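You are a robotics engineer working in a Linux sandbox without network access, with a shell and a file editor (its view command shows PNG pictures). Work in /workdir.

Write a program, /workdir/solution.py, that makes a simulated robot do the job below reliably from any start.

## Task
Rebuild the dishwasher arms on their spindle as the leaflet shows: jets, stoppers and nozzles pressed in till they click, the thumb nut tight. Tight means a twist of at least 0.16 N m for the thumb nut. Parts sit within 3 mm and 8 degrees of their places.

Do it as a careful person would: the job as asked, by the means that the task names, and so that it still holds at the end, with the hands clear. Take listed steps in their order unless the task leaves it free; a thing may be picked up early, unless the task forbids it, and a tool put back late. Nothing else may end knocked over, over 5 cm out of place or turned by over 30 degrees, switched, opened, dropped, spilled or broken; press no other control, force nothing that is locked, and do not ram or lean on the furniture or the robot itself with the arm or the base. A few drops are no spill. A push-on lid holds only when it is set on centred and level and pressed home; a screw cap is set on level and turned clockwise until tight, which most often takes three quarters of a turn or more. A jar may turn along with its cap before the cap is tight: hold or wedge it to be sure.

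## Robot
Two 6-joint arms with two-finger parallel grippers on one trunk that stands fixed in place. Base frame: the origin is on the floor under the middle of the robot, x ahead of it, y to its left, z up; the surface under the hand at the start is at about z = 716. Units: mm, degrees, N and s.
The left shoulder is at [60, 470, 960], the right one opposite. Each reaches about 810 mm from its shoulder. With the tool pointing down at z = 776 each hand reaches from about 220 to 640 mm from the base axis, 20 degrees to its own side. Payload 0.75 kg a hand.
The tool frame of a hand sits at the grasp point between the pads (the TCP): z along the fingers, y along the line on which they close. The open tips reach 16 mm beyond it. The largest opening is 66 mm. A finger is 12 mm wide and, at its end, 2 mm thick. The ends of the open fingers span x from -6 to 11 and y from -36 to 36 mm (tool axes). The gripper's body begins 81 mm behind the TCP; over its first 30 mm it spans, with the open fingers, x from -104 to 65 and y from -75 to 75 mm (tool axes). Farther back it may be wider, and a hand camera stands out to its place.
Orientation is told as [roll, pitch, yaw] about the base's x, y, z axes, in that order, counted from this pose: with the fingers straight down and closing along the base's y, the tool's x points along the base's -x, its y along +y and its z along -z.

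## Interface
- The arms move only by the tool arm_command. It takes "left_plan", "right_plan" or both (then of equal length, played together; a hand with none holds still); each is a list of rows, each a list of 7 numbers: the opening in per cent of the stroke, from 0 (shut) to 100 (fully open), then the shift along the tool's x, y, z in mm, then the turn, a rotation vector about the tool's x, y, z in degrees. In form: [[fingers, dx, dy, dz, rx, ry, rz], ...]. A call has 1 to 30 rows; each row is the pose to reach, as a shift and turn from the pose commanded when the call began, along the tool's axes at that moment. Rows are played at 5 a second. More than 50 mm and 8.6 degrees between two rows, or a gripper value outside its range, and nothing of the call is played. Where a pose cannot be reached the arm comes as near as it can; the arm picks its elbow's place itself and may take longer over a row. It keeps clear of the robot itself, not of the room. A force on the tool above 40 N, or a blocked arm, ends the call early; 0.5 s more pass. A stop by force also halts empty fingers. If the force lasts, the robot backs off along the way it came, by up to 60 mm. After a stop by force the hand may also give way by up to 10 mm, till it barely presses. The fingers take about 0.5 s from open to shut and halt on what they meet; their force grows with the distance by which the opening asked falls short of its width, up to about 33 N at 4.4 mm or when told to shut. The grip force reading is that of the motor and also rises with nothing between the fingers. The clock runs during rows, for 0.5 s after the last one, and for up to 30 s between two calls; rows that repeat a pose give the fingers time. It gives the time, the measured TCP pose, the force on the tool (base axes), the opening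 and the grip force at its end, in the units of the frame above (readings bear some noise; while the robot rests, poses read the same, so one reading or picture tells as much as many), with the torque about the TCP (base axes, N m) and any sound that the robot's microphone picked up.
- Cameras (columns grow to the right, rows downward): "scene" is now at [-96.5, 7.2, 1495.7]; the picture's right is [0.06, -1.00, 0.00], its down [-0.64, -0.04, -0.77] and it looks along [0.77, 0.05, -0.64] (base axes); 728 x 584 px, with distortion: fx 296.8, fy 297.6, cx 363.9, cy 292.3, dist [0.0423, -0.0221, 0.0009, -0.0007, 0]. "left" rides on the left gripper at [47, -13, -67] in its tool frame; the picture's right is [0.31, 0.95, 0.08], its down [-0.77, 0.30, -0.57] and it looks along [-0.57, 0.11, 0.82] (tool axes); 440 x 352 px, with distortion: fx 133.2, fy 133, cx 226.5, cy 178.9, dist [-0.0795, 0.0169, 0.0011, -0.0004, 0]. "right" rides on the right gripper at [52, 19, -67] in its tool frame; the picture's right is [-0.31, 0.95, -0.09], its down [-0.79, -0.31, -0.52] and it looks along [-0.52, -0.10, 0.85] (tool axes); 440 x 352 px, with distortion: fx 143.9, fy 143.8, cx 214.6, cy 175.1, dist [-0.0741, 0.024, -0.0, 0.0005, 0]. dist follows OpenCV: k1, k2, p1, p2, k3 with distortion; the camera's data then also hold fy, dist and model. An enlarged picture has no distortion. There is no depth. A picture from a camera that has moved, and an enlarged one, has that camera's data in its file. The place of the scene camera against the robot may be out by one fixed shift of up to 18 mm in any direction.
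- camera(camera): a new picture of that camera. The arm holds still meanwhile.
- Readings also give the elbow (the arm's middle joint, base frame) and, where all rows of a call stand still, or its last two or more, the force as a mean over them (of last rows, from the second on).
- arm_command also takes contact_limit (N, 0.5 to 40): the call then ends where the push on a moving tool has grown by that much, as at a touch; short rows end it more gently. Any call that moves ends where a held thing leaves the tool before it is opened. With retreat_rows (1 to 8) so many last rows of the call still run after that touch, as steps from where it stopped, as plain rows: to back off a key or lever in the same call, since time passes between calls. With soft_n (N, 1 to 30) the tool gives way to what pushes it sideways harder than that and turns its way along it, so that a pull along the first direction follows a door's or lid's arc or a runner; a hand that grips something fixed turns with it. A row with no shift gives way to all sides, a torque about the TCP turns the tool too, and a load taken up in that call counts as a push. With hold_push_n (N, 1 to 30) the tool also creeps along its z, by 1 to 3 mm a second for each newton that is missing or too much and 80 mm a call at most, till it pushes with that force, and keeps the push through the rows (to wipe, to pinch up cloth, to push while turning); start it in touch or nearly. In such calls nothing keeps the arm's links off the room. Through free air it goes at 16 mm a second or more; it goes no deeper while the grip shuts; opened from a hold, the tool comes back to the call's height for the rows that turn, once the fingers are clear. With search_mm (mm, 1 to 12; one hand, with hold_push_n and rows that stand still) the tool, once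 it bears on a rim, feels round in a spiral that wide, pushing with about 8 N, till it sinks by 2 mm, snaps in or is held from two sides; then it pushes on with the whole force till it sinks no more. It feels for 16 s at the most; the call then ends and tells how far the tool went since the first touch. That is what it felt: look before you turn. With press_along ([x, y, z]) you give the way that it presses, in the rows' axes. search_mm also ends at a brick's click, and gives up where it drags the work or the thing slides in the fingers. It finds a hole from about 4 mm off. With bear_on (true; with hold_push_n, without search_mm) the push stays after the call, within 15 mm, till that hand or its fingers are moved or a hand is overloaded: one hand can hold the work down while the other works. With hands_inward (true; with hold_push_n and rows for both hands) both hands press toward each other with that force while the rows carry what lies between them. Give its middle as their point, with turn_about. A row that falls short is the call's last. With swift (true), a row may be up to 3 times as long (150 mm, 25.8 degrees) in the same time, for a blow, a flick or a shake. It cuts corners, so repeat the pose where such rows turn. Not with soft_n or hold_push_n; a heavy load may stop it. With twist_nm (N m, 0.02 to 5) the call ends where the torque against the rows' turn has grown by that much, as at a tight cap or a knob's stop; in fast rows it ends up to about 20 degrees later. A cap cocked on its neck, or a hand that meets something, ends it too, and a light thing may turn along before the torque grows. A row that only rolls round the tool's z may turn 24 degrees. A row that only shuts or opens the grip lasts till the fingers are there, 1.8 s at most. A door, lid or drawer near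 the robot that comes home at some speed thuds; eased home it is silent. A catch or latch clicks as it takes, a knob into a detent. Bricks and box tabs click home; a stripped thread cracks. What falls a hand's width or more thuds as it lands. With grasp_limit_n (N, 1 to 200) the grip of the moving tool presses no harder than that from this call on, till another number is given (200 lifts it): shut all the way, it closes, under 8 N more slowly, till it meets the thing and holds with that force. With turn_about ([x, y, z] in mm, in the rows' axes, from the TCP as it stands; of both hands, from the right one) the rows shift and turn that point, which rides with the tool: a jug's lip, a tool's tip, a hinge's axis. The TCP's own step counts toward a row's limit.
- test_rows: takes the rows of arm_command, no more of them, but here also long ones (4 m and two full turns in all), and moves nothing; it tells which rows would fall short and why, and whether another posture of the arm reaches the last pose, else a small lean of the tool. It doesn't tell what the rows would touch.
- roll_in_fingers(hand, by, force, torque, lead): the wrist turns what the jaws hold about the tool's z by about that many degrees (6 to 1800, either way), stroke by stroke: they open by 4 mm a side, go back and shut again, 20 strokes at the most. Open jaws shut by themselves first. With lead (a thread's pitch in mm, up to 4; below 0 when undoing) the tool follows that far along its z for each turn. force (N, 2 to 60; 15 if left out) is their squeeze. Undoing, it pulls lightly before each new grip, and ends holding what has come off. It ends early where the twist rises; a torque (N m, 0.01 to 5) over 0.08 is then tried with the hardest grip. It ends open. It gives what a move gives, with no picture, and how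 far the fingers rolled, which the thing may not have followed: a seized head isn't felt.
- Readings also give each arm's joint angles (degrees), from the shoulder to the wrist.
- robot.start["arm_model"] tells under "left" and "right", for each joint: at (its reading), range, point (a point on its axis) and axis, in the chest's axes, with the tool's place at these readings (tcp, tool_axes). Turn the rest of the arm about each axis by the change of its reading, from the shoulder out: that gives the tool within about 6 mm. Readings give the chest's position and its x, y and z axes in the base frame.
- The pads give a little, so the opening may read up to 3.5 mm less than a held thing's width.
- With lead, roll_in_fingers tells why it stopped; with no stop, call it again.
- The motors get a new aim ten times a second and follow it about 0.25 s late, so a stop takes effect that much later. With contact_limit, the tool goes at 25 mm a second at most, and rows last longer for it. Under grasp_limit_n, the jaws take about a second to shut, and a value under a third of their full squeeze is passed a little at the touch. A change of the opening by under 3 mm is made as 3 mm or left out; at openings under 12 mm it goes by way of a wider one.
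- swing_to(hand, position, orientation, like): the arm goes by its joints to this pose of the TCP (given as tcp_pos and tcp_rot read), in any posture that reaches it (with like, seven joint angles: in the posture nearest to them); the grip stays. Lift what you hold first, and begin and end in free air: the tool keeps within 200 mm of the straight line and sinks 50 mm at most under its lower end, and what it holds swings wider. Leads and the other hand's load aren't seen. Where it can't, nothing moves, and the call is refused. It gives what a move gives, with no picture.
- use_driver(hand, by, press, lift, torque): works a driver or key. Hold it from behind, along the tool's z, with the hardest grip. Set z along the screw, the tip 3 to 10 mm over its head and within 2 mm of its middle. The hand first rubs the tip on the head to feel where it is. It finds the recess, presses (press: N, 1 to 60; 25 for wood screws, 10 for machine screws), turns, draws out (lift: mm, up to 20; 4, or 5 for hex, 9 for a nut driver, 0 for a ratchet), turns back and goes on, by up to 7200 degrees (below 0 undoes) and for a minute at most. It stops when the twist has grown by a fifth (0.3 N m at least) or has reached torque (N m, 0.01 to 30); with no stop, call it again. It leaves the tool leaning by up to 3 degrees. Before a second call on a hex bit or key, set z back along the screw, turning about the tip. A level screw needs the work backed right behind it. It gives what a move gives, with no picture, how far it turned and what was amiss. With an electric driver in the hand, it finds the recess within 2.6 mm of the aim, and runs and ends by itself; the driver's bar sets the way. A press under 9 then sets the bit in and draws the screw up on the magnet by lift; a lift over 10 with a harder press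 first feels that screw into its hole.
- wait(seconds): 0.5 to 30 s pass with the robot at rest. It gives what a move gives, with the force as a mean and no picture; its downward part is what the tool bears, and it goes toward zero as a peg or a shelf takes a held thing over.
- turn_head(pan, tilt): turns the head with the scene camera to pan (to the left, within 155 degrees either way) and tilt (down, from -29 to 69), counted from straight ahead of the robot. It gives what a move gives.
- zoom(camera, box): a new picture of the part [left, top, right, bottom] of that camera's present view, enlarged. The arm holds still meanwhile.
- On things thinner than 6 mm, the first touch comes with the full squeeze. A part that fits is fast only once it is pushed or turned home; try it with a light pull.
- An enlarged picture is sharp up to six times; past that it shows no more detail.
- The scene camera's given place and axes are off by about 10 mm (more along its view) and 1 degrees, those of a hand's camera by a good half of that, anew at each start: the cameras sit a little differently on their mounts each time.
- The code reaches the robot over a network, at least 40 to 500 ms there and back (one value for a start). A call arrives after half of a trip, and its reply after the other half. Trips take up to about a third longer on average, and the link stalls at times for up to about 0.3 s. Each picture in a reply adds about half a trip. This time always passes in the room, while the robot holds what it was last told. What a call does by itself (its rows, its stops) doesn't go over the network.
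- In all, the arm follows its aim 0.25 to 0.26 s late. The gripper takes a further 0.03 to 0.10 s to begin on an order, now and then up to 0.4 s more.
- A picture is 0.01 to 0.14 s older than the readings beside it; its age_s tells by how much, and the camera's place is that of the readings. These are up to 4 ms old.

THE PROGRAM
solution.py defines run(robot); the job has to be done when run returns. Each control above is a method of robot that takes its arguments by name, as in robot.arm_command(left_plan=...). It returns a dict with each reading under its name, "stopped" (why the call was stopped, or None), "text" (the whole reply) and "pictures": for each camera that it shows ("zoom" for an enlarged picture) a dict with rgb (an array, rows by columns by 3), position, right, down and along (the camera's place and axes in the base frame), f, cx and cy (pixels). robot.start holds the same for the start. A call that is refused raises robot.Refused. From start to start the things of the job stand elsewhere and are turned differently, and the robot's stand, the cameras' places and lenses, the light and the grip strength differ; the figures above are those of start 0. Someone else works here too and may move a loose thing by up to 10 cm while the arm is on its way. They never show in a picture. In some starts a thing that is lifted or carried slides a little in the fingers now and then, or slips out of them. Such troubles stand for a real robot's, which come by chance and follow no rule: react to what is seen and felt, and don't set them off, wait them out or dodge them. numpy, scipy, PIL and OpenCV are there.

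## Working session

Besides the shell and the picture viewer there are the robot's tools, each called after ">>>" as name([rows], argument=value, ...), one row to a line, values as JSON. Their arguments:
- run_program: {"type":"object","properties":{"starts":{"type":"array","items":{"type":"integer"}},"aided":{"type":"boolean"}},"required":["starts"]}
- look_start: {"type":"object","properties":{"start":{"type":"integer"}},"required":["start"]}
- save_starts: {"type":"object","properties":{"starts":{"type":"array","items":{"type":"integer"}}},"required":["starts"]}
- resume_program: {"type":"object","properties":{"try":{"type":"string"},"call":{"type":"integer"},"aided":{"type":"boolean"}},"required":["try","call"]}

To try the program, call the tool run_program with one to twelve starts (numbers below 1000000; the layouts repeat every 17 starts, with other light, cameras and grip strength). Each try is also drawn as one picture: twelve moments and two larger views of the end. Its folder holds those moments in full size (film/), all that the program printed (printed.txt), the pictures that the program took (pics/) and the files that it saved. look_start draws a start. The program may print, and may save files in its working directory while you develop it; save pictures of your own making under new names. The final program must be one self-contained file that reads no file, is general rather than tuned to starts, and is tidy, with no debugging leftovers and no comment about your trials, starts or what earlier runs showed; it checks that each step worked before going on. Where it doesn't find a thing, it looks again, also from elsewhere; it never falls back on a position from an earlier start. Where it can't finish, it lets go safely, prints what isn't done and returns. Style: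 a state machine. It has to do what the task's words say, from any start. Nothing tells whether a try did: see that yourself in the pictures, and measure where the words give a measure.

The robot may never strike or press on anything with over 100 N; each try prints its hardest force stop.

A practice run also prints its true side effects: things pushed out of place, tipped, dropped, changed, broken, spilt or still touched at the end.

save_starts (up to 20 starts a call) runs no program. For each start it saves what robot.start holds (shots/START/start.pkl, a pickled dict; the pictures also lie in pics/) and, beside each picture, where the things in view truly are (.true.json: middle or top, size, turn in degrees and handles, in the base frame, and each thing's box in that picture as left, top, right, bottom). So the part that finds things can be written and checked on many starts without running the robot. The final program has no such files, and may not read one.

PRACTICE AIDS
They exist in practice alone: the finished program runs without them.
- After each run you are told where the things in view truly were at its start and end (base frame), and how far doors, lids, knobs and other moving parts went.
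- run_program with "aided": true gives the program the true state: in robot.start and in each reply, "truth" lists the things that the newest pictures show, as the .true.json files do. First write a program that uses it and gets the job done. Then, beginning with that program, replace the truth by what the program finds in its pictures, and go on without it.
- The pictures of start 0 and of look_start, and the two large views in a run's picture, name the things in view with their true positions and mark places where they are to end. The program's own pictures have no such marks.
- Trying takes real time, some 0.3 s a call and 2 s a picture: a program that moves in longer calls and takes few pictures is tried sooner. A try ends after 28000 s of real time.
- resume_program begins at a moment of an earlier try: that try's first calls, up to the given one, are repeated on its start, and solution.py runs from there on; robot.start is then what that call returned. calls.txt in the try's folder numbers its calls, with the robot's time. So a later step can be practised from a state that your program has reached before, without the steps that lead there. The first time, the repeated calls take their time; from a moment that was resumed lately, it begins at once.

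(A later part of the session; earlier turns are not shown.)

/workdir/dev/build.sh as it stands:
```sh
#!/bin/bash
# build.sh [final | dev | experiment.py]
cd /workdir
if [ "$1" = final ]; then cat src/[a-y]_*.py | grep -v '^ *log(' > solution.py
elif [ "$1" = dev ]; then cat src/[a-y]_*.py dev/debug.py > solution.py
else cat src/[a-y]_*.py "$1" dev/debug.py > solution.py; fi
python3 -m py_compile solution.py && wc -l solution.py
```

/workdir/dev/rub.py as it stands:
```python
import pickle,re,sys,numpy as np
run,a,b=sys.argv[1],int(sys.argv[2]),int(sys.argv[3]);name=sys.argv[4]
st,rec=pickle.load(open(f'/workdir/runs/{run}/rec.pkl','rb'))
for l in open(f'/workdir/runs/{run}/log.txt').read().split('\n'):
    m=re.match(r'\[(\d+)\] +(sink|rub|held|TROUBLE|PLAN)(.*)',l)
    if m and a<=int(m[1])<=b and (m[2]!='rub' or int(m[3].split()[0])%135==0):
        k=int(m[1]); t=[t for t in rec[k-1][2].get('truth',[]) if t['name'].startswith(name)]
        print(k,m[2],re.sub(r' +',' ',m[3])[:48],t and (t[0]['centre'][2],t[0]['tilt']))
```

>>> run_program(starts=[110,111,112,113,114,115,116,124,125], aided=true)

```text
start 110: the program ran to its end; ended at 2378 s after 1836 calls; force stops 0; side effects: none; picture: runs/058_start110/film.png
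truly, at the start (base frame, mm): thrust washer middle [505.0, 86.0, 729.0], turned -58.0 degrees; wash arm middle [560.0, -131.0, 739.0], turned -89.0 degrees; spacer bush middle [599.0, -393.0, 734.0], turned -67.0 degrees; rinse arm middle [618.0, -163.0, 736.0], turned -95.0 degrees; wash jet middle [364.0, 161.0, 743.0], turned -26.0 degrees; wash jet middle [440.0, -420.0, 743.0], turned 57.0 degrees; wash jet middle [301.0, 159.0, 743.0], turned 62.0 degrees; wash jet middle [481.0, -403.0, 743.0], turned -135.0 degrees; wash jet middle [506.0, -345.0, 743.0], turned 57.0 degrees; wash jet middle [333.0, 129.0, 743.0], turned 118.0 degrees; clean-out stopper middle [364.0, 224.0, 743.0], turned -102.0 degrees; clean-out stopper middle [396.0, 193.0, 743.0], turned -50.0 degrees; rinse nozzle middle [464.0, -362.0, 743.0], turned 23.0 degrees; rinse nozzle middle [333.0, 192.0, 743.0], turned -117.0 degrees; rinse nozzle middle [523.0, -386.0, 743.0], turned 172.0 degrees; rinse nozzle middle [423.0, -380.0, 743.0], turned 35.0 degrees
truly, at the end (base frame, mm): thrust washer middle [475.0, -126.0, 764.0], turned -110.0 degrees; wash arm middle [475.0, -126.0, 780.0], turned -88.0 degrees; spacer bush middle [474.0, -126.0, 801.0], turned -56.0 degrees; rinse arm middle [474.0, -126.0, 819.0], turned -88.0 degrees; wash jet middle [469.0, 8.0, 788.0], turned 40.0 degrees; wash jet middle [480.0, -261.0, 788.0], turned 75.0 degrees; wash jet middle [472.0, -72.0, 788.0], turned 137.0 degrees; wash jet middle [478.0, -221.0, 788.0], turned -95.0 degrees; wash jet middle [477.0, -181.0, 788.0], turned 175.0 degrees; wash jet middle [471.0, -32.0, 788.0], turned -153.0 degrees; clean-out stopper middle [481.0, -300.0, 788.0], turned -22.0 degrees; clean-out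 stopper middle [468.0, 47.0, 788.0], turned 14.0 degrees; rinse nozzle middle [471.0, -51.0, 826.0], turned 39.0 degrees; rinse nozzle middle [469.0, 14.0, 826.0], turned -101.0 degrees; rinse nozzle middle [479.0, -266.0, 826.0], turned -167.0 degrees; rinse nozzle middle [477.0, -201.0, 826.0], turned 53.0 degrees
The spray arms are rebuilt.

start 111: the program ran to its end; ended at 2397 s after 1888 calls; force stops 0; side effects: none; picture: runs/058_start111/film.png
truly, at the start (base frame, mm): thrust washer middle [572.0, 31.0, 720.0], turned -99.0 degrees; wash arm middle [476.0, -194.0, 730.0], turned -103.0 degrees; spacer bush middle [508.0, -506.0, 725.0], turned -67.0 degrees; rinse arm middle [543.0, -221.0, 727.0], turned -97.0 degrees; wash jet middle [372.0, -503.0, 735.0], turned -48.0 degrees; wash jet middle [311.0, 66.0, 734.0], turned 91.0 degrees; wash jet middle [374.0, 76.0, 734.0], turned 36.0 degrees; wash jet middle [338.0, -533.0, 734.0], turned 29.0 degrees; wash jet middle [410.0, 49.0, 734.0], turned -1.0 degrees; wash jet middle [384.0, 14.0, 734.0], turned -85.0 degrees; clean-out stopper middle [377.0, -441.0, 734.0], turned -55.0 degrees; clean-out stopper middle [406.0, -474.0, 734.0], turned 82.0 degrees; rinse nozzle middle [309.0, -500.0, 734.0], turned -145.0 degrees; rinse nozzle middle [348.0, 40.0, 734.0], turned 58.0 degrees; rinse nozzle middle [343.0, -470.0, 734.0], turned -15.0 degrees; rinse nozzle middle [337.0, 102.0, 734.0], turned 69.0 degrees
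truly, at the end (base frame, mm): thrust washer middle [406.0, -186.0, 755.0], turned -140.0 degrees; wash arm middle [406.0, -186.0, 771.0], turned -98.0 degrees; spacer bush middle [406.0, -186.0, 792.0], turned -35.0 degrees; rinse arm middle [406.0, -185.0, 810.0], turned -97.0 degrees; wash jet middle [393.0, -280.0, 779.0], turned 96.0 degrees; wash jet middle [419.0, -92.0, 779.0], turned 79.0 degrees; wash jet middle [424.0, -53.0, 779.0], turned 27.0 degrees; wash jet middle [387.0, -320.0, 779.0], turned 74.0 degrees; wash jet middle [413.0, -132.0, 779.0], turned -22.0 degrees; wash jet middle [398.0, -241.0, 779.0], turned -66.0 degrees; clean-out stopper middle [382.0, -359.0, 779.0], turned 15.0 degrees; clean-out stopper middle [430.0, -14.0, 779.0], turned 153.0 degrees; rinse nozzle middle [396.0, -260.0, 817.0], turned -102.0 degrees; rinse nozzle middle [415.0, -111.0, 818.0], turned 57.0 degrees; rinse nozzle middle [388.0, -324.0, 817.0], turned 26.0 degrees; rinse nozzle middle [423.0, -46.0, 817.0], turned 57.0 degrees
The spray arms are rebuilt.

start 112: the program ran to its end; ended at 1906 s after 1877 calls; force stops 0; side effects: none; picture: runs/058_start112/film.png
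truly, at the start (base frame, mm): thrust washer middle [570.0, 127.0, 718.0], turned -110.0 degrees; wash arm middle [539.0, -183.0, 728.0], turned -98.0 degrees; spacer bush middle [639.0, 158.0, 723.0], turned -133.0 degrees; rinse arm middle [607.0, -141.0, 725.0], turned -98.0 degrees; wash jet middle [386.0, -429.0, 732.0], turned -123.0 degrees; wash jet middle [365.0, 169.0, 732.0], turned -152.0 degrees; wash jet middle [418.0, -397.0, 732.0], turned 134.0 degrees; wash jet middle [323.0, 154.0, 732.0], turned 1.0 degrees; wash jet middle [408.0, 184.0, 732.0], turned -144.0 degrees; wash jet middle [422.0, 142.0, 732.0], turned -1.0 degrees; clean-out stopper middle [419.0, -334.0, 732.0], turned -14.0 degrees; clean-out stopper middle [450.0, -366.0, 732.0], turned 158.0 degrees; rinse nozzle middle [380.0, 127.0, 732.0], turned 143.0 degrees; rinse nozzle middle [387.0, -366.0, 732.0], turned -70.0 degrees; rinse nozzle middle [337.0, 112.0, 732.0], turned -153.0 degrees; rinse nozzle middle [355.0, -398.0, 732.0], turned 89.0 degrees
truly, at the end (base frame, mm): thrust washer middle [457.0, -157.0, 753.0], turned -177.0 degrees; wash arm middle [457.0, -157.0, 769.0], turned -93.0 degrees; spacer bush middle [457.0, -157.0, 790.0], turned 138.0 degrees; rinse arm middle [457.0, -156.0, 808.0], turned -93.0 degrees; wash jet middle [449.0, -292.0, 777.0], turned -81.0 degrees; wash jet middle [462.0, -62.0, 777.0], turned 164.0 degrees; wash jet middle [452.0, -252.0, 777.0], turned 152.0 degrees; wash jet middle [460.0, -102.0, 777.0], turned -32.0 degrees; wash jet middle [465.0, -22.0, 777.0], turned -135.0 degrees; wash jet middle [454.0, -212.0, 777.0], turned -24.0 degrees; clean-out stopper middle [467.0, 17.0, 777.0], turned 56.0 degrees; clean-out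 stopper middle [447.0, -331.0, 777.0], turned -139.0 degrees; rinse nozzle middle [465.0, -17.0, 815.0], turned 142.0 degrees; rinse nozzle middle [450.0, -296.0, 815.0], turned -68.0 degrees; rinse nozzle middle [461.0, -81.0, 815.0], turned -176.0 degrees; rinse nozzle middle [453.0, -231.0, 815.0], turned 112.0 degrees
The spray arms are rebuilt.

start 113: the program ran to its end; ended at 2049 s after 1823 calls; force stops 0; side effects: none; picture: runs/058_start113/film.png
truly, at the start (base frame, mm): thrust washer middle [521.0, 99.0, 719.0], turned -126.0 degrees; wash arm middle [582.0, -232.0, 729.0], turned -101.0 degrees; spacer bush middle [412.0, -476.0, 724.0], turned -108.0 degrees; rinse arm middle [518.0, -191.0, 726.0], turned -94.0 degrees; wash jet middle [387.0, 45.0, 733.0], turned 177.0 degrees; wash jet middle [282.0, -485.0, 733.0], turned 130.0 degrees; wash jet middle [343.0, 36.0, 733.0], turned 54.0 degrees; wash jet middle [334.0, 79.0, 733.0], turned -94.0 degrees; wash jet middle [378.0, 88.0, 733.0], turned 115.0 degrees; wash jet middle [364.0, -449.0, 733.0], turned -78.0 degrees; clean-out stopper middle [422.0, 98.0, 733.0], turned 171.0 degrees; clean-out stopper middle [431.0, 55.0, 733.0], turned -87.0 degrees; rinse nozzle middle [347.0, -409.0, 733.0], turned -150.0 degrees; rinse nozzle middle [306.0, -427.0, 733.0], turned -75.0 degrees; rinse nozzle middle [323.0, -467.0, 733.0], turned 83.0 degrees; rinse nozzle middle [264.0, -445.0, 733.0], turned -15.0 degrees
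truly, at the end (base frame, mm): thrust washer middle [448.0, -196.0, 754.0], turned 152.0 degrees; wash arm middle [448.0, -196.0, 770.0], turned -98.0 degrees; spacer bush middle [448.0, -196.0, 791.0], turned -80.0 degrees; rinse arm middle [447.0, -195.0, 809.0], turned 82.0 degrees; wash jet middle [465.0, -62.0, 778.0], turned -90.0 degrees; wash jet middle [430.0, -330.0, 778.0], turned 159.0 degrees; wash jet middle [455.0, -141.0, 778.0], turned 137.0 degrees; wash jet middle [440.0, -250.0, 778.0], turned 31.0 degrees; wash jet middle [460.0, -102.0, 778.0], turned -132.0 degrees; wash jet middle [435.0, -290.0, 778.0], turned -50.0 degrees; clean-out stopper middle [424.0, -368.0, 778.0], turned -89.0 degrees; clean-out stopper middle [471.0, -23.0, 778.0], turned 12.0 degrees; rinse nozzle middle [466.0, -57.0, 816.0], turned -161.0 degrees; rinse nozzle middle [457.0, -121.0, 816.0], turned -44.0 degrees; rinse nozzle middle [428.0, -334.0, 816.0], turned 101.0 degrees; rinse nozzle middle [437.0, -270.0, 816.0], turned 9.0 degrees
The spray arms are rebuilt.

start 114: the program ran to its end; ended at 2534 s after 2016 calls; force stops 0; side effects: none; picture: runs/058_start114/film.png
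truly, at the start (base frame, mm): thrust washer middle [593.0, 94.0, 724.0], turned -107.0 degrees; wash arm middle [536.0, -151.0, 734.0], turned -106.0 degrees; spacer bush middle [594.0, -450.0, 729.0], turned -134.0 degrees; rinse arm middle [594.0, -215.0, 731.0], turned -89.0 degrees; wash jet middle [355.0, 96.0, 738.0], turned 51.0 degrees; wash jet middle [373.0, 56.0, 738.0], turned -40.0 degrees; wash jet middle [395.0, 115.0, 738.0], turned 17.0 degrees; wash jet middle [436.0, 134.0, 738.0], turned 59.0 degrees; wash jet middle [466.0, -459.0, 738.0], turned 25.0 degrees; wash jet middle [416.0, -421.0, 738.0], turned 79.0 degrees; clean-out stopper middle [505.0, -409.0, 738.0], turned -8.0 degrees; clean-out stopper middle [511.0, -453.0, 738.0], turned -44.0 degrees; rinse nozzle middle [422.0, -465.0, 738.0], turned -53.0 degrees; rinse nozzle middle [455.0, 94.0, 738.0], turned 171.0 degrees; rinse nozzle middle [461.0, -415.0, 738.0], turned -53.0 degrees; rinse nozzle middle [414.0, 75.0, 738.0], turned 68.0 degrees
truly, at the end (base frame, mm): thrust washer middle [467.0, -153.0, 759.0], turned 158.0 degrees; wash arm middle [467.0, -153.0, 775.0], turned -94.0 degrees; spacer bush middle [466.0, -152.0, 796.0], turned -93.0 degrees; rinse arm middle [466.0, -153.0, 814.0], turned -94.0 degrees; wash jet middle [471.0, -98.0, 783.0], turned 64.0 degrees; wash jet middle [463.0, -208.0, 783.0], turned -50.0 degrees; wash jet middle [474.0, -58.0, 783.0], turned 0.0 degrees; wash jet middle [476.0, -19.0, 783.0], turned 51.0 degrees; wash jet middle [460.0, -248.0, 783.0], turned 162.0 degrees; wash jet middle [458.0, -288.0, 783.0], turned 167.0 degrees; clean-out stopper middle [479.0, 20.0, 783.0], turned 123.0 degrees; clean-out stopper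 middle [455.0, -327.0, 783.0], turned 55.0 degrees; rinse nozzle middle [456.0, -292.0, 821.0], turned 0.0 degrees; rinse nozzle middle [476.0, -13.0, 822.0], turned 170.0 degrees; rinse nozzle middle [461.0, -228.0, 821.0], turned -15.0 degrees; rinse nozzle middle [471.0, -78.0, 821.0], turned 70.0 degrees
The spray arms are rebuilt.

start 115: the program ran to its end; ended at 2430 s after 1762 calls; force stops 0; side effects: none; picture: runs/058_start115/film.png
truly, at the start (base frame, mm): thrust washer middle [635.0, 89.0, 730.0], turned -109.0 degrees; wash arm middle [555.0, -173.0, 740.0], turned -84.0 degrees; spacer bush middle [496.0, -478.0, 735.0], turned -111.0 degrees; rinse arm middle [626.0, -174.0, 737.0], turned -80.0 degrees; wash jet middle [463.0, 78.0, 744.0], turned -47.0 degrees; wash jet middle [367.0, -330.0, 745.0], turned -148.0 degrees; wash jet middle [407.0, 107.0, 744.0], turned 89.0 degrees; wash jet middle [420.0, 65.0, 744.0], turned 163.0 degrees; wash jet middle [311.0, -360.0, 744.0], turned 149.0 degrees; wash jet middle [324.0, -318.0, 744.0], turned 90.0 degrees; clean-out stopper middle [410.0, -343.0, 744.0], turned 57.0 degrees; clean-out stopper middle [398.0, -385.0, 744.0], turned -157.0 degrees; rinse nozzle middle [355.0, -373.0, 744.0], turned -84.0 degrees; rinse nozzle middle [450.0, 120.0, 744.0], turned 122.0 degrees; rinse nozzle middle [364.0, 94.0, 744.0], turned 169.0 degrees; rinse nozzle middle [377.0, 52.0, 744.0], turned -87.0 degrees
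truly, at the end (base frame, mm): thrust washer middle [483.0, -162.0, 765.0], turned 124.0 degrees; wash arm middle [483.0, -162.0, 781.0], turned -94.0 degrees; spacer bush middle [483.0, -162.0, 802.0], turned -86.0 degrees; rinse arm middle [483.0, -162.0, 820.0], turned -94.0 degrees; wash jet middle [489.0, -68.0, 789.0], turned -50.0 degrees; wash jet middle [479.0, -217.0, 789.0], turned -8.0 degrees; wash jet middle [492.0, -28.0, 789.0], turned 87.0 degrees; wash jet middle [487.0, -107.0, 789.0], turned -169.0 degrees; wash jet middle [476.0, -257.0, 789.0], turned -109.0 degrees; wash jet middle [473.0, -297.0, 789.0], turned -160.0 degrees; clean-out stopper middle [471.0, -336.0, 789.0], turned 180.0 degrees; clean-out stopper middle [495.0, 11.0, 789.0], turned -12.0 degrees; rinse nozzle middle [473.0, -302.0, 827.0], turned -70.0 degrees; rinse nozzle middle [492.0, -22.0, 827.0], turned 111.0 degrees; rinse nozzle middle [488.0, -87.0, 827.0], turned 157.0 degrees; rinse nozzle middle [477.0, -237.0, 827.0], turned -108.0 degrees
The spray arms are rebuilt.

start 116: the program ran to its end; ended at 2063 s after 1872 calls; force stops 0; side effects: none; picture: runs/058_start116/film.png
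truly, at the start (base frame, mm): thrust washer middle [536.0, 107.0, 726.0], turned -110.0 degrees; wash arm middle [522.0, -167.0, 736.0], turned -82.0 degrees; spacer bush middle [611.0, 28.0, 731.0], turned -58.0 degrees; rinse arm middle [626.0, -193.0, 733.0], turned -85.0 degrees; wash jet middle [352.0, 55.0, 740.0], turned -125.0 degrees; wash jet middle [384.0, 24.0, 740.0], turned -124.0 degrees; wash jet middle [415.0, 119.0, 740.0], turned 44.0 degrees; wash jet middle [406.0, -454.0, 740.0], turned 102.0 degrees; wash jet middle [411.0, -411.0, 740.0], turned 7.0 degrees; wash jet middle [446.0, 88.0, 740.0], turned 21.0 degrees; clean-out stopper middle [456.0, -416.0, 740.0], turned 27.0 degrees; clean-out stopper middle [451.0, -460.0, 740.0], turned -59.0 degrees; rinse nozzle middle [367.0, -405.0, 740.0], turned -150.0 degrees; rinse nozzle middle [361.0, -449.0, 740.0], turned 0.0 degrees; rinse nozzle middle [384.0, 87.0, 740.0], turned 31.0 degrees; rinse nozzle middle [415.0, 56.0, 740.0], turned 71.0 degrees
truly, at the end (base frame, mm): thrust washer middle [454.0, -164.0, 761.0], turned 168.0 degrees; wash arm middle [453.0, -165.0, 777.0], turned 85.0 degrees; spacer bush middle [453.0, -164.0, 798.0], turned 161.0 degrees; rinse arm middle [454.0, -164.0, 816.0], turned -95.0 degrees; wash jet middle [458.0, -110.0, 785.0], turned -107.0 degrees; wash jet middle [449.0, -219.0, 785.0], turned -148.0 degrees; wash jet middle [465.0, -30.0, 785.0], turned 46.0 degrees; wash jet middle [445.0, -259.0, 785.0], turned -90.0 degrees; wash jet middle [441.0, -299.0, 785.0], turned 94.0 degrees; wash jet middle [462.0, -70.0, 785.0], turned -39.0 degrees; clean-out stopper middle [438.0, -338.0, 785.0], turned 149.0 degrees; clean-out stopper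 middle [469.0, 9.0, 785.0], turned 88.0 degrees; rinse nozzle middle [442.0, -304.0, 823.0], turned -131.0 degrees; rinse nozzle middle [447.0, -239.0, 823.0], turned 31.0 degrees; rinse nozzle middle [466.0, -25.0, 823.0], turned 30.0 degrees; rinse nozzle middle [460.0, -90.0, 823.0], turned 60.0 degrees
The spray arms are rebuilt.

start 124: the program ran to its end; ended at 2088 s after 2006 calls; force stops 0; side effects: none; picture: runs/058_start124/film.png
truly, at the start (base frame, mm): thrust washer middle [601.0, 76.0, 725.0], turned -73.0 degrees; wash arm middle [614.0, -158.0, 735.0], turned -86.0 degrees; spacer bush middle [580.0, -470.0, 730.0], turned -95.0 degrees; rinse arm middle [550.0, -150.0, 732.0], turned -83.0 degrees; wash jet middle [294.0, -455.0, 739.0], turned 38.0 degrees; wash jet middle [382.0, -438.0, 739.0], turned -3.0 degrees; wash jet middle [338.0, -447.0, 739.0], turned -111.0 degrees; wash jet middle [391.0, -481.0, 739.0], turned 2.0 degrees; wash jet middle [348.0, 38.0, 740.0], turned 108.0 degrees; wash jet middle [370.0, 76.0, 739.0], turned 134.0 degrees; clean-out stopper middle [448.0, 30.0, 739.0], turned -2.0 degrees; clean-out stopper middle [425.0, -7.0, 739.0], turned 12.0 degrees; rinse nozzle middle [346.0, -490.0, 739.0], turned 42.0 degrees; rinse nozzle middle [386.0, 16.0, 739.0], turned 109.0 degrees; rinse nozzle middle [409.0, 53.0, 739.0], turned -161.0 degrees; rinse nozzle middle [302.0, -499.0, 739.0], turned -103.0 degrees
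truly, at the end (base frame, mm): thrust washer middle [466.0, -156.0, 760.0], turned -119.0 degrees; wash arm middle [466.0, -156.0, 776.0], turned -93.0 degrees; spacer bush middle [466.0, -156.0, 797.0], turned -66.0 degrees; rinse arm middle [465.0, -156.0, 815.0], turned -93.0 degrees; wash jet middle [462.0, -251.0, 784.0], turned 85.0 degrees; wash jet middle [469.0, -101.0, 784.0], turned 41.0 degrees; wash jet middle [464.0, -211.0, 784.0], turned -55.0 degrees; wash jet middle [460.0, -291.0, 784.0], turned 27.0 degrees; wash jet middle [473.0, -21.0, 784.0], turned -84.0 degrees; wash jet middle [471.0, -61.0, 784.0], turned -87.0 degrees; clean-out stopper middle [458.0, -330.0, 784.0], turned 160.0 degrees; clean-out stopper middle [474.0, 18.0, 784.0], turned 179.0 degrees; rinse nozzle middle [462.0, -231.0, 822.0], turned 77.0 degrees; rinse nozzle middle [469.0, -81.0, 822.0], turned -144.0 degrees; rinse nozzle middle [473.0, -16.0, 822.0], turned 151.0 degrees; rinse nozzle middle [458.0, -296.0, 822.0], turned -67.0 degrees
The spray arms are rebuilt.

start 125: the program ran to its end; ended at 2128 s after 2001 calls; force stops 0; side effects: none; picture: runs/058_start125/film.png
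truly, at the start (base frame, mm): thrust washer middle [578.0, 67.0, 719.0], turned -78.0 degrees; wash arm middle [558.0, -159.0, 729.0], turned -97.0 degrees; spacer bush middle [576.0, 162.0, 724.0], turned -103.0 degrees; rinse arm middle [622.0, -165.0, 726.0], turned -92.0 degrees; wash jet middle [456.0, -482.0, 733.0], turned -44.0 degrees; wash jet middle [441.0, 67.0, 733.0], turned 58.0 degrees; wash jet middle [395.0, -467.0, 733.0], turned -11.0 degrees; wash jet middle [423.0, 107.0, 733.0], turned 128.0 degrees; wash jet middle [506.0, 143.0, 733.0], turned -11.0 degrees; wash jet middle [523.0, 103.0, 733.0], turned 15.0 degrees; clean-out stopper middle [473.0, -421.0, 733.0], turned -99.0 degrees; clean-out stopper middle [495.0, -459.0, 733.0], turned -68.0 degrees; rinse nozzle middle [434.0, -444.0, 733.0], turned 64.0 degrees; rinse nozzle middle [417.0, -505.0, 733.0], turned -24.0 degrees; rinse nozzle middle [482.0, 85.0, 733.0], turned -4.0 degrees; rinse nozzle middle [465.0, 125.0, 733.0], turned 57.0 degrees
truly, at the end (base frame, mm): thrust washer middle [461.0, -159.0, 754.0], turned -172.0 degrees; wash arm middle [461.0, -159.0, 770.0], turned -92.0 degrees; spacer bush middle [460.0, -159.0, 791.0], turned -176.0 degrees; rinse arm middle [460.0, -159.0, 809.0], turned -93.0 degrees; wash jet middle [457.0, -254.0, 778.0], turned 103.0 degrees; wash jet middle [458.0, -214.0, 778.0], turned 43.0 degrees; wash jet middle [455.0, -294.0, 778.0], turned 51.0 degrees; wash jet middle [465.0, -64.0, 778.0], turned 93.0 degrees; wash jet middle [466.0, -24.0, 778.0], turned -27.0 degrees; wash jet middle [463.0, -104.0, 778.0], turned -81.0 degrees; clean-out stopper middle [453.0, -333.0, 778.0], turned -15.0 degrees; clean-out stopper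 middle [468.0, 15.0, 778.0], turned 33.0 degrees; rinse nozzle middle [454.0, -299.0, 816.0], turned 92.0 degrees; rinse nozzle middle [457.0, -234.0, 816.0], turned 23.0 degrees; rinse nozzle middle [464.0, -84.0, 816.0], turned -99.0 degrees; rinse nozzle middle [467.0, -19.0, 816.0], turned 43.0 degrees
The spray arms are rebuilt.
```

```bash
cd /workdir; rm -rf /tmp/src_058; cp -r src /tmp/src_058; for r in runs/058*; do echo ${r#*start} rub $(grep 'RES rubbed' $r/log.txt | awk '{print $4}') tw $(grep 'RES twirl' $r/log.txt | tail -1 | awk '{print $4}') snaps $(grep -c 'RES pressed.*snap' $r/log.txt) $(grep 'TROUBLE\|PLAN draw' $r/log.txt | sed 's/TROUBLE the //; s/ arm stopped in row . (right hand)://' | cut -c1-55); done
```

```text
110 rub 45 45 45 315 tw 0.26 snaps 12 [844] stopper does not enter its hole [1290] nozzle is not where it should be
111 rub 45 45 45 45 tw 0.29 snaps 12 [48] thrust washer is not where it should be [1245] nozzle does not enter its hole
112 rub 315 135 90 90 tw 0.33 snaps 12 [1544] thumb nut is not where it should be
113 rub 45 45 135 1080 tw 0.37 snaps 12 [901] stopper does not enter its hole [1496] thumb nut is not where it should be
114 rub 90 45 90 90 135 tw 0.33 snaps 12 [168] right the held thing left the tool; the commanded [247] wash arm is stuck on the spindle
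115 rub 45 45 45 135 tw 0.34 snaps 12 [977] PLAN draw 14.1 [-45. -77.94]
116 rub 45 45 1395 90 tw 0.3 snaps 12 [86] thrust washer is not where it should be
124 rub 585 315 990 45 tw 0.28 snaps 12 [152] PLAN draw 28.8 [ 0. -90.] [1346] nozzle is not where it should be
125 rub 495 45 630 45 tw 0.28 snaps 12 [90] thrust washer is not where it should be
```

```bash
cd /workdir && python3 dev/rub.py 058_start114 140 248 'wash arm' | cut -c1-80 | tail -22; python3 dev/rub.py 058_start116 900 1400 spacer | grep -B1 -A3 ' rub ' | head -18 | cut -c1-70
```

```text
200 held  [-3.53 0.23 23.3 ] [ 0.49 -0.01 -0.87] (734.0, 0)
213 held  [-3.49 0.22 23.66] [ 0.48 -0.02 -0.88] (847.0, 2)
228 rub  0 [ 0.7 0.2 -5. ] [4. 1. 2.] (828.0, 2)
230 sink  53 [ 0.6 0. 52.6] -1.2 [-1. 0.5 0.1] (822.0, 2)
231 sink  50 [ 0.8 0.1 49.8] 0.8 [-0.6 0.2 0.2] (819.0, 2)
232 sink  47 [ 0.8 -0. 47.2] 1.4 [-0.5 0.4 -0. ] (817.0, 2)
233 sink  42 [ 0.7 0. 43.3] -0.2 [-0.1 0. 0.1] (813.0, 1)
234 sink  36 [ 0.5 0.1 37.5] -1.3 [-0. 0.1 0. ] (807.0, 1)
235 sink  27 [ 0.3 0.1 27.4] -0.1 [ 0.1 0.1 -0.1] (797.0, 1)
236 sink  17 [ 0.1 -0.3 18.2] 0.4 [ 0. -0.1 0. ] (788.0, 1)
237 sink  8 [-0. -0.2 8.9] 0.3 [ 0.1 -0.1 -0.1] (779.0, 1)
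238 sink  4 [ 0.2 -0.3 5.5] 0.9 [ 0.1 -0.1 -0.1] (776.0, 1)
239 sink  1 [ 0.3 -0. 5.4] 3.3 [ 0.2 -0.2 0. ] (775.0, 1)
240 sink  -2 [ 0.6 -0. 5.3] 7.3 [ 0.4 -0.3 0.1] (775.0, 1)
241 sink  -5 [0.8 0.1 5.3] 11.0 [ 0.4 -0.3 0.1] (775.0, 1)
242 sink  2 [0.7 0.1 5.2] 5.0 [ 0.4 -0.2 -0.1] (775.0, 1)
243 sink  -1 [0.6 0.1 5.4] 4.4 [ 0.3 -0. -0.2] (775.0, 1)
244 sink  -4 [0.7 0. 5.3] 9.8 [ 0.1 -0.1 -0.1] (775.0, 1)
245 sink  -7 [ 0.7 -0.2 5.4] 11.2 [ 0.1 -0.2 -0.1] (775.0, 1)
246 sink  -10 [ 0.7 -0.2 5.3] 15.3 [ 0.1 -0.1 -0.1] (775.0, 1)
247 sink  -13 [ 0.9 -0.2 5. ] 18.3 [ 0.2 -0.2 -0.1] (775.0, 0)
247 TROUBLE  the wash arm is stuck on the spindle (775.0, 0)
1106 held  [ 1.58 0. 19.16] [-0.05 -0.01 -1. ] (841.0, 2)
1113 rub  0 [ 0.8 0.7 -0.3] [8. 5. 3.] (835.0, 3)
1116 rub  135 [ 0.5 0.8 -0.8] [8. 5. 2.] (835.0, 3)
1119 rub  270 [-0.6 0.3 -1. ] [2. 2. 2.] (835.0, 3)
1122 rub  405 [ 1.1 -0.1 -0.9] [-2. -3. 2.] (835.0, 4)
1125 rub  540 [ 0.4 0.7 -1.1] [4. 3. 3.] (835.0, 4)
1128 rub  675 [ 0.5 -0.3 -1. ] [3. 2. 1.] (835.0, 4)
1131 rub  810 [ 0.5 2.4 -0.5] [-4. -3. 1.] (835.0, 4)
1134 rub  945 [-1.8 0.3 -0.7] [-4. -2. 0.] (835.0, 3)
1137 rub  1080 [ 1.6 -1.6 -0.8] [-3. -3. 3.] (835.0, 4)
1140 rub  1215 [ 1.8 0.7 -0.6] [-2. -2. 3.] (835.0, 4)
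1143 rub  1350 [-1.1 -2. -0.6] [-8. -6. 1.] (835.0, 3)
1145 sink  34 [-0.4 -0. 37.3] -2.9 [-0.6 0.4 -0.1] (835.0, 3)
1146 sink  31 [-0.4 0.1 37.3] -1.4 [-0.6 0.4 -0.1] (835.0, 3)
1147 sink  28 [ 0.9 1. 36.9] 1.5 [-0.3 0.1 -0.1] (835.0, 3)
--
1195 held  [ 6.15 0.31 21.83] [-0.42 0. -0.91] (798.0, 0)
1212 rub  0 [-0.6 0.3 -3.8] [0. 1. 4.] (798.0, 0)
```

```bash
cd /workdir && dev/build.sh final && python3 dev/lint.py | grep -v 'outline\|hides'; grep -n -i 'trial\|start [0-9]\|earlier\|debug\|truth\|pickle\|open(' solution.py; grep -c 'print(' solution.py; python3 -c "
print([(n,n%17) for n in (5100,23801,77709,140012,250006,333307,480103,512200,640007,777776,850010,999985)])"
```

```text
2307 solution.py
unread attrs set()
undefined set()
2
[(5100, 0), (23801, 1), (77709, 2), (140012, 0), (250006, 4), (333307, 5), (480103, 6), (512200, 7), (640007, 8), (777776, 9), (850010, 10), (999985, 11)]
```

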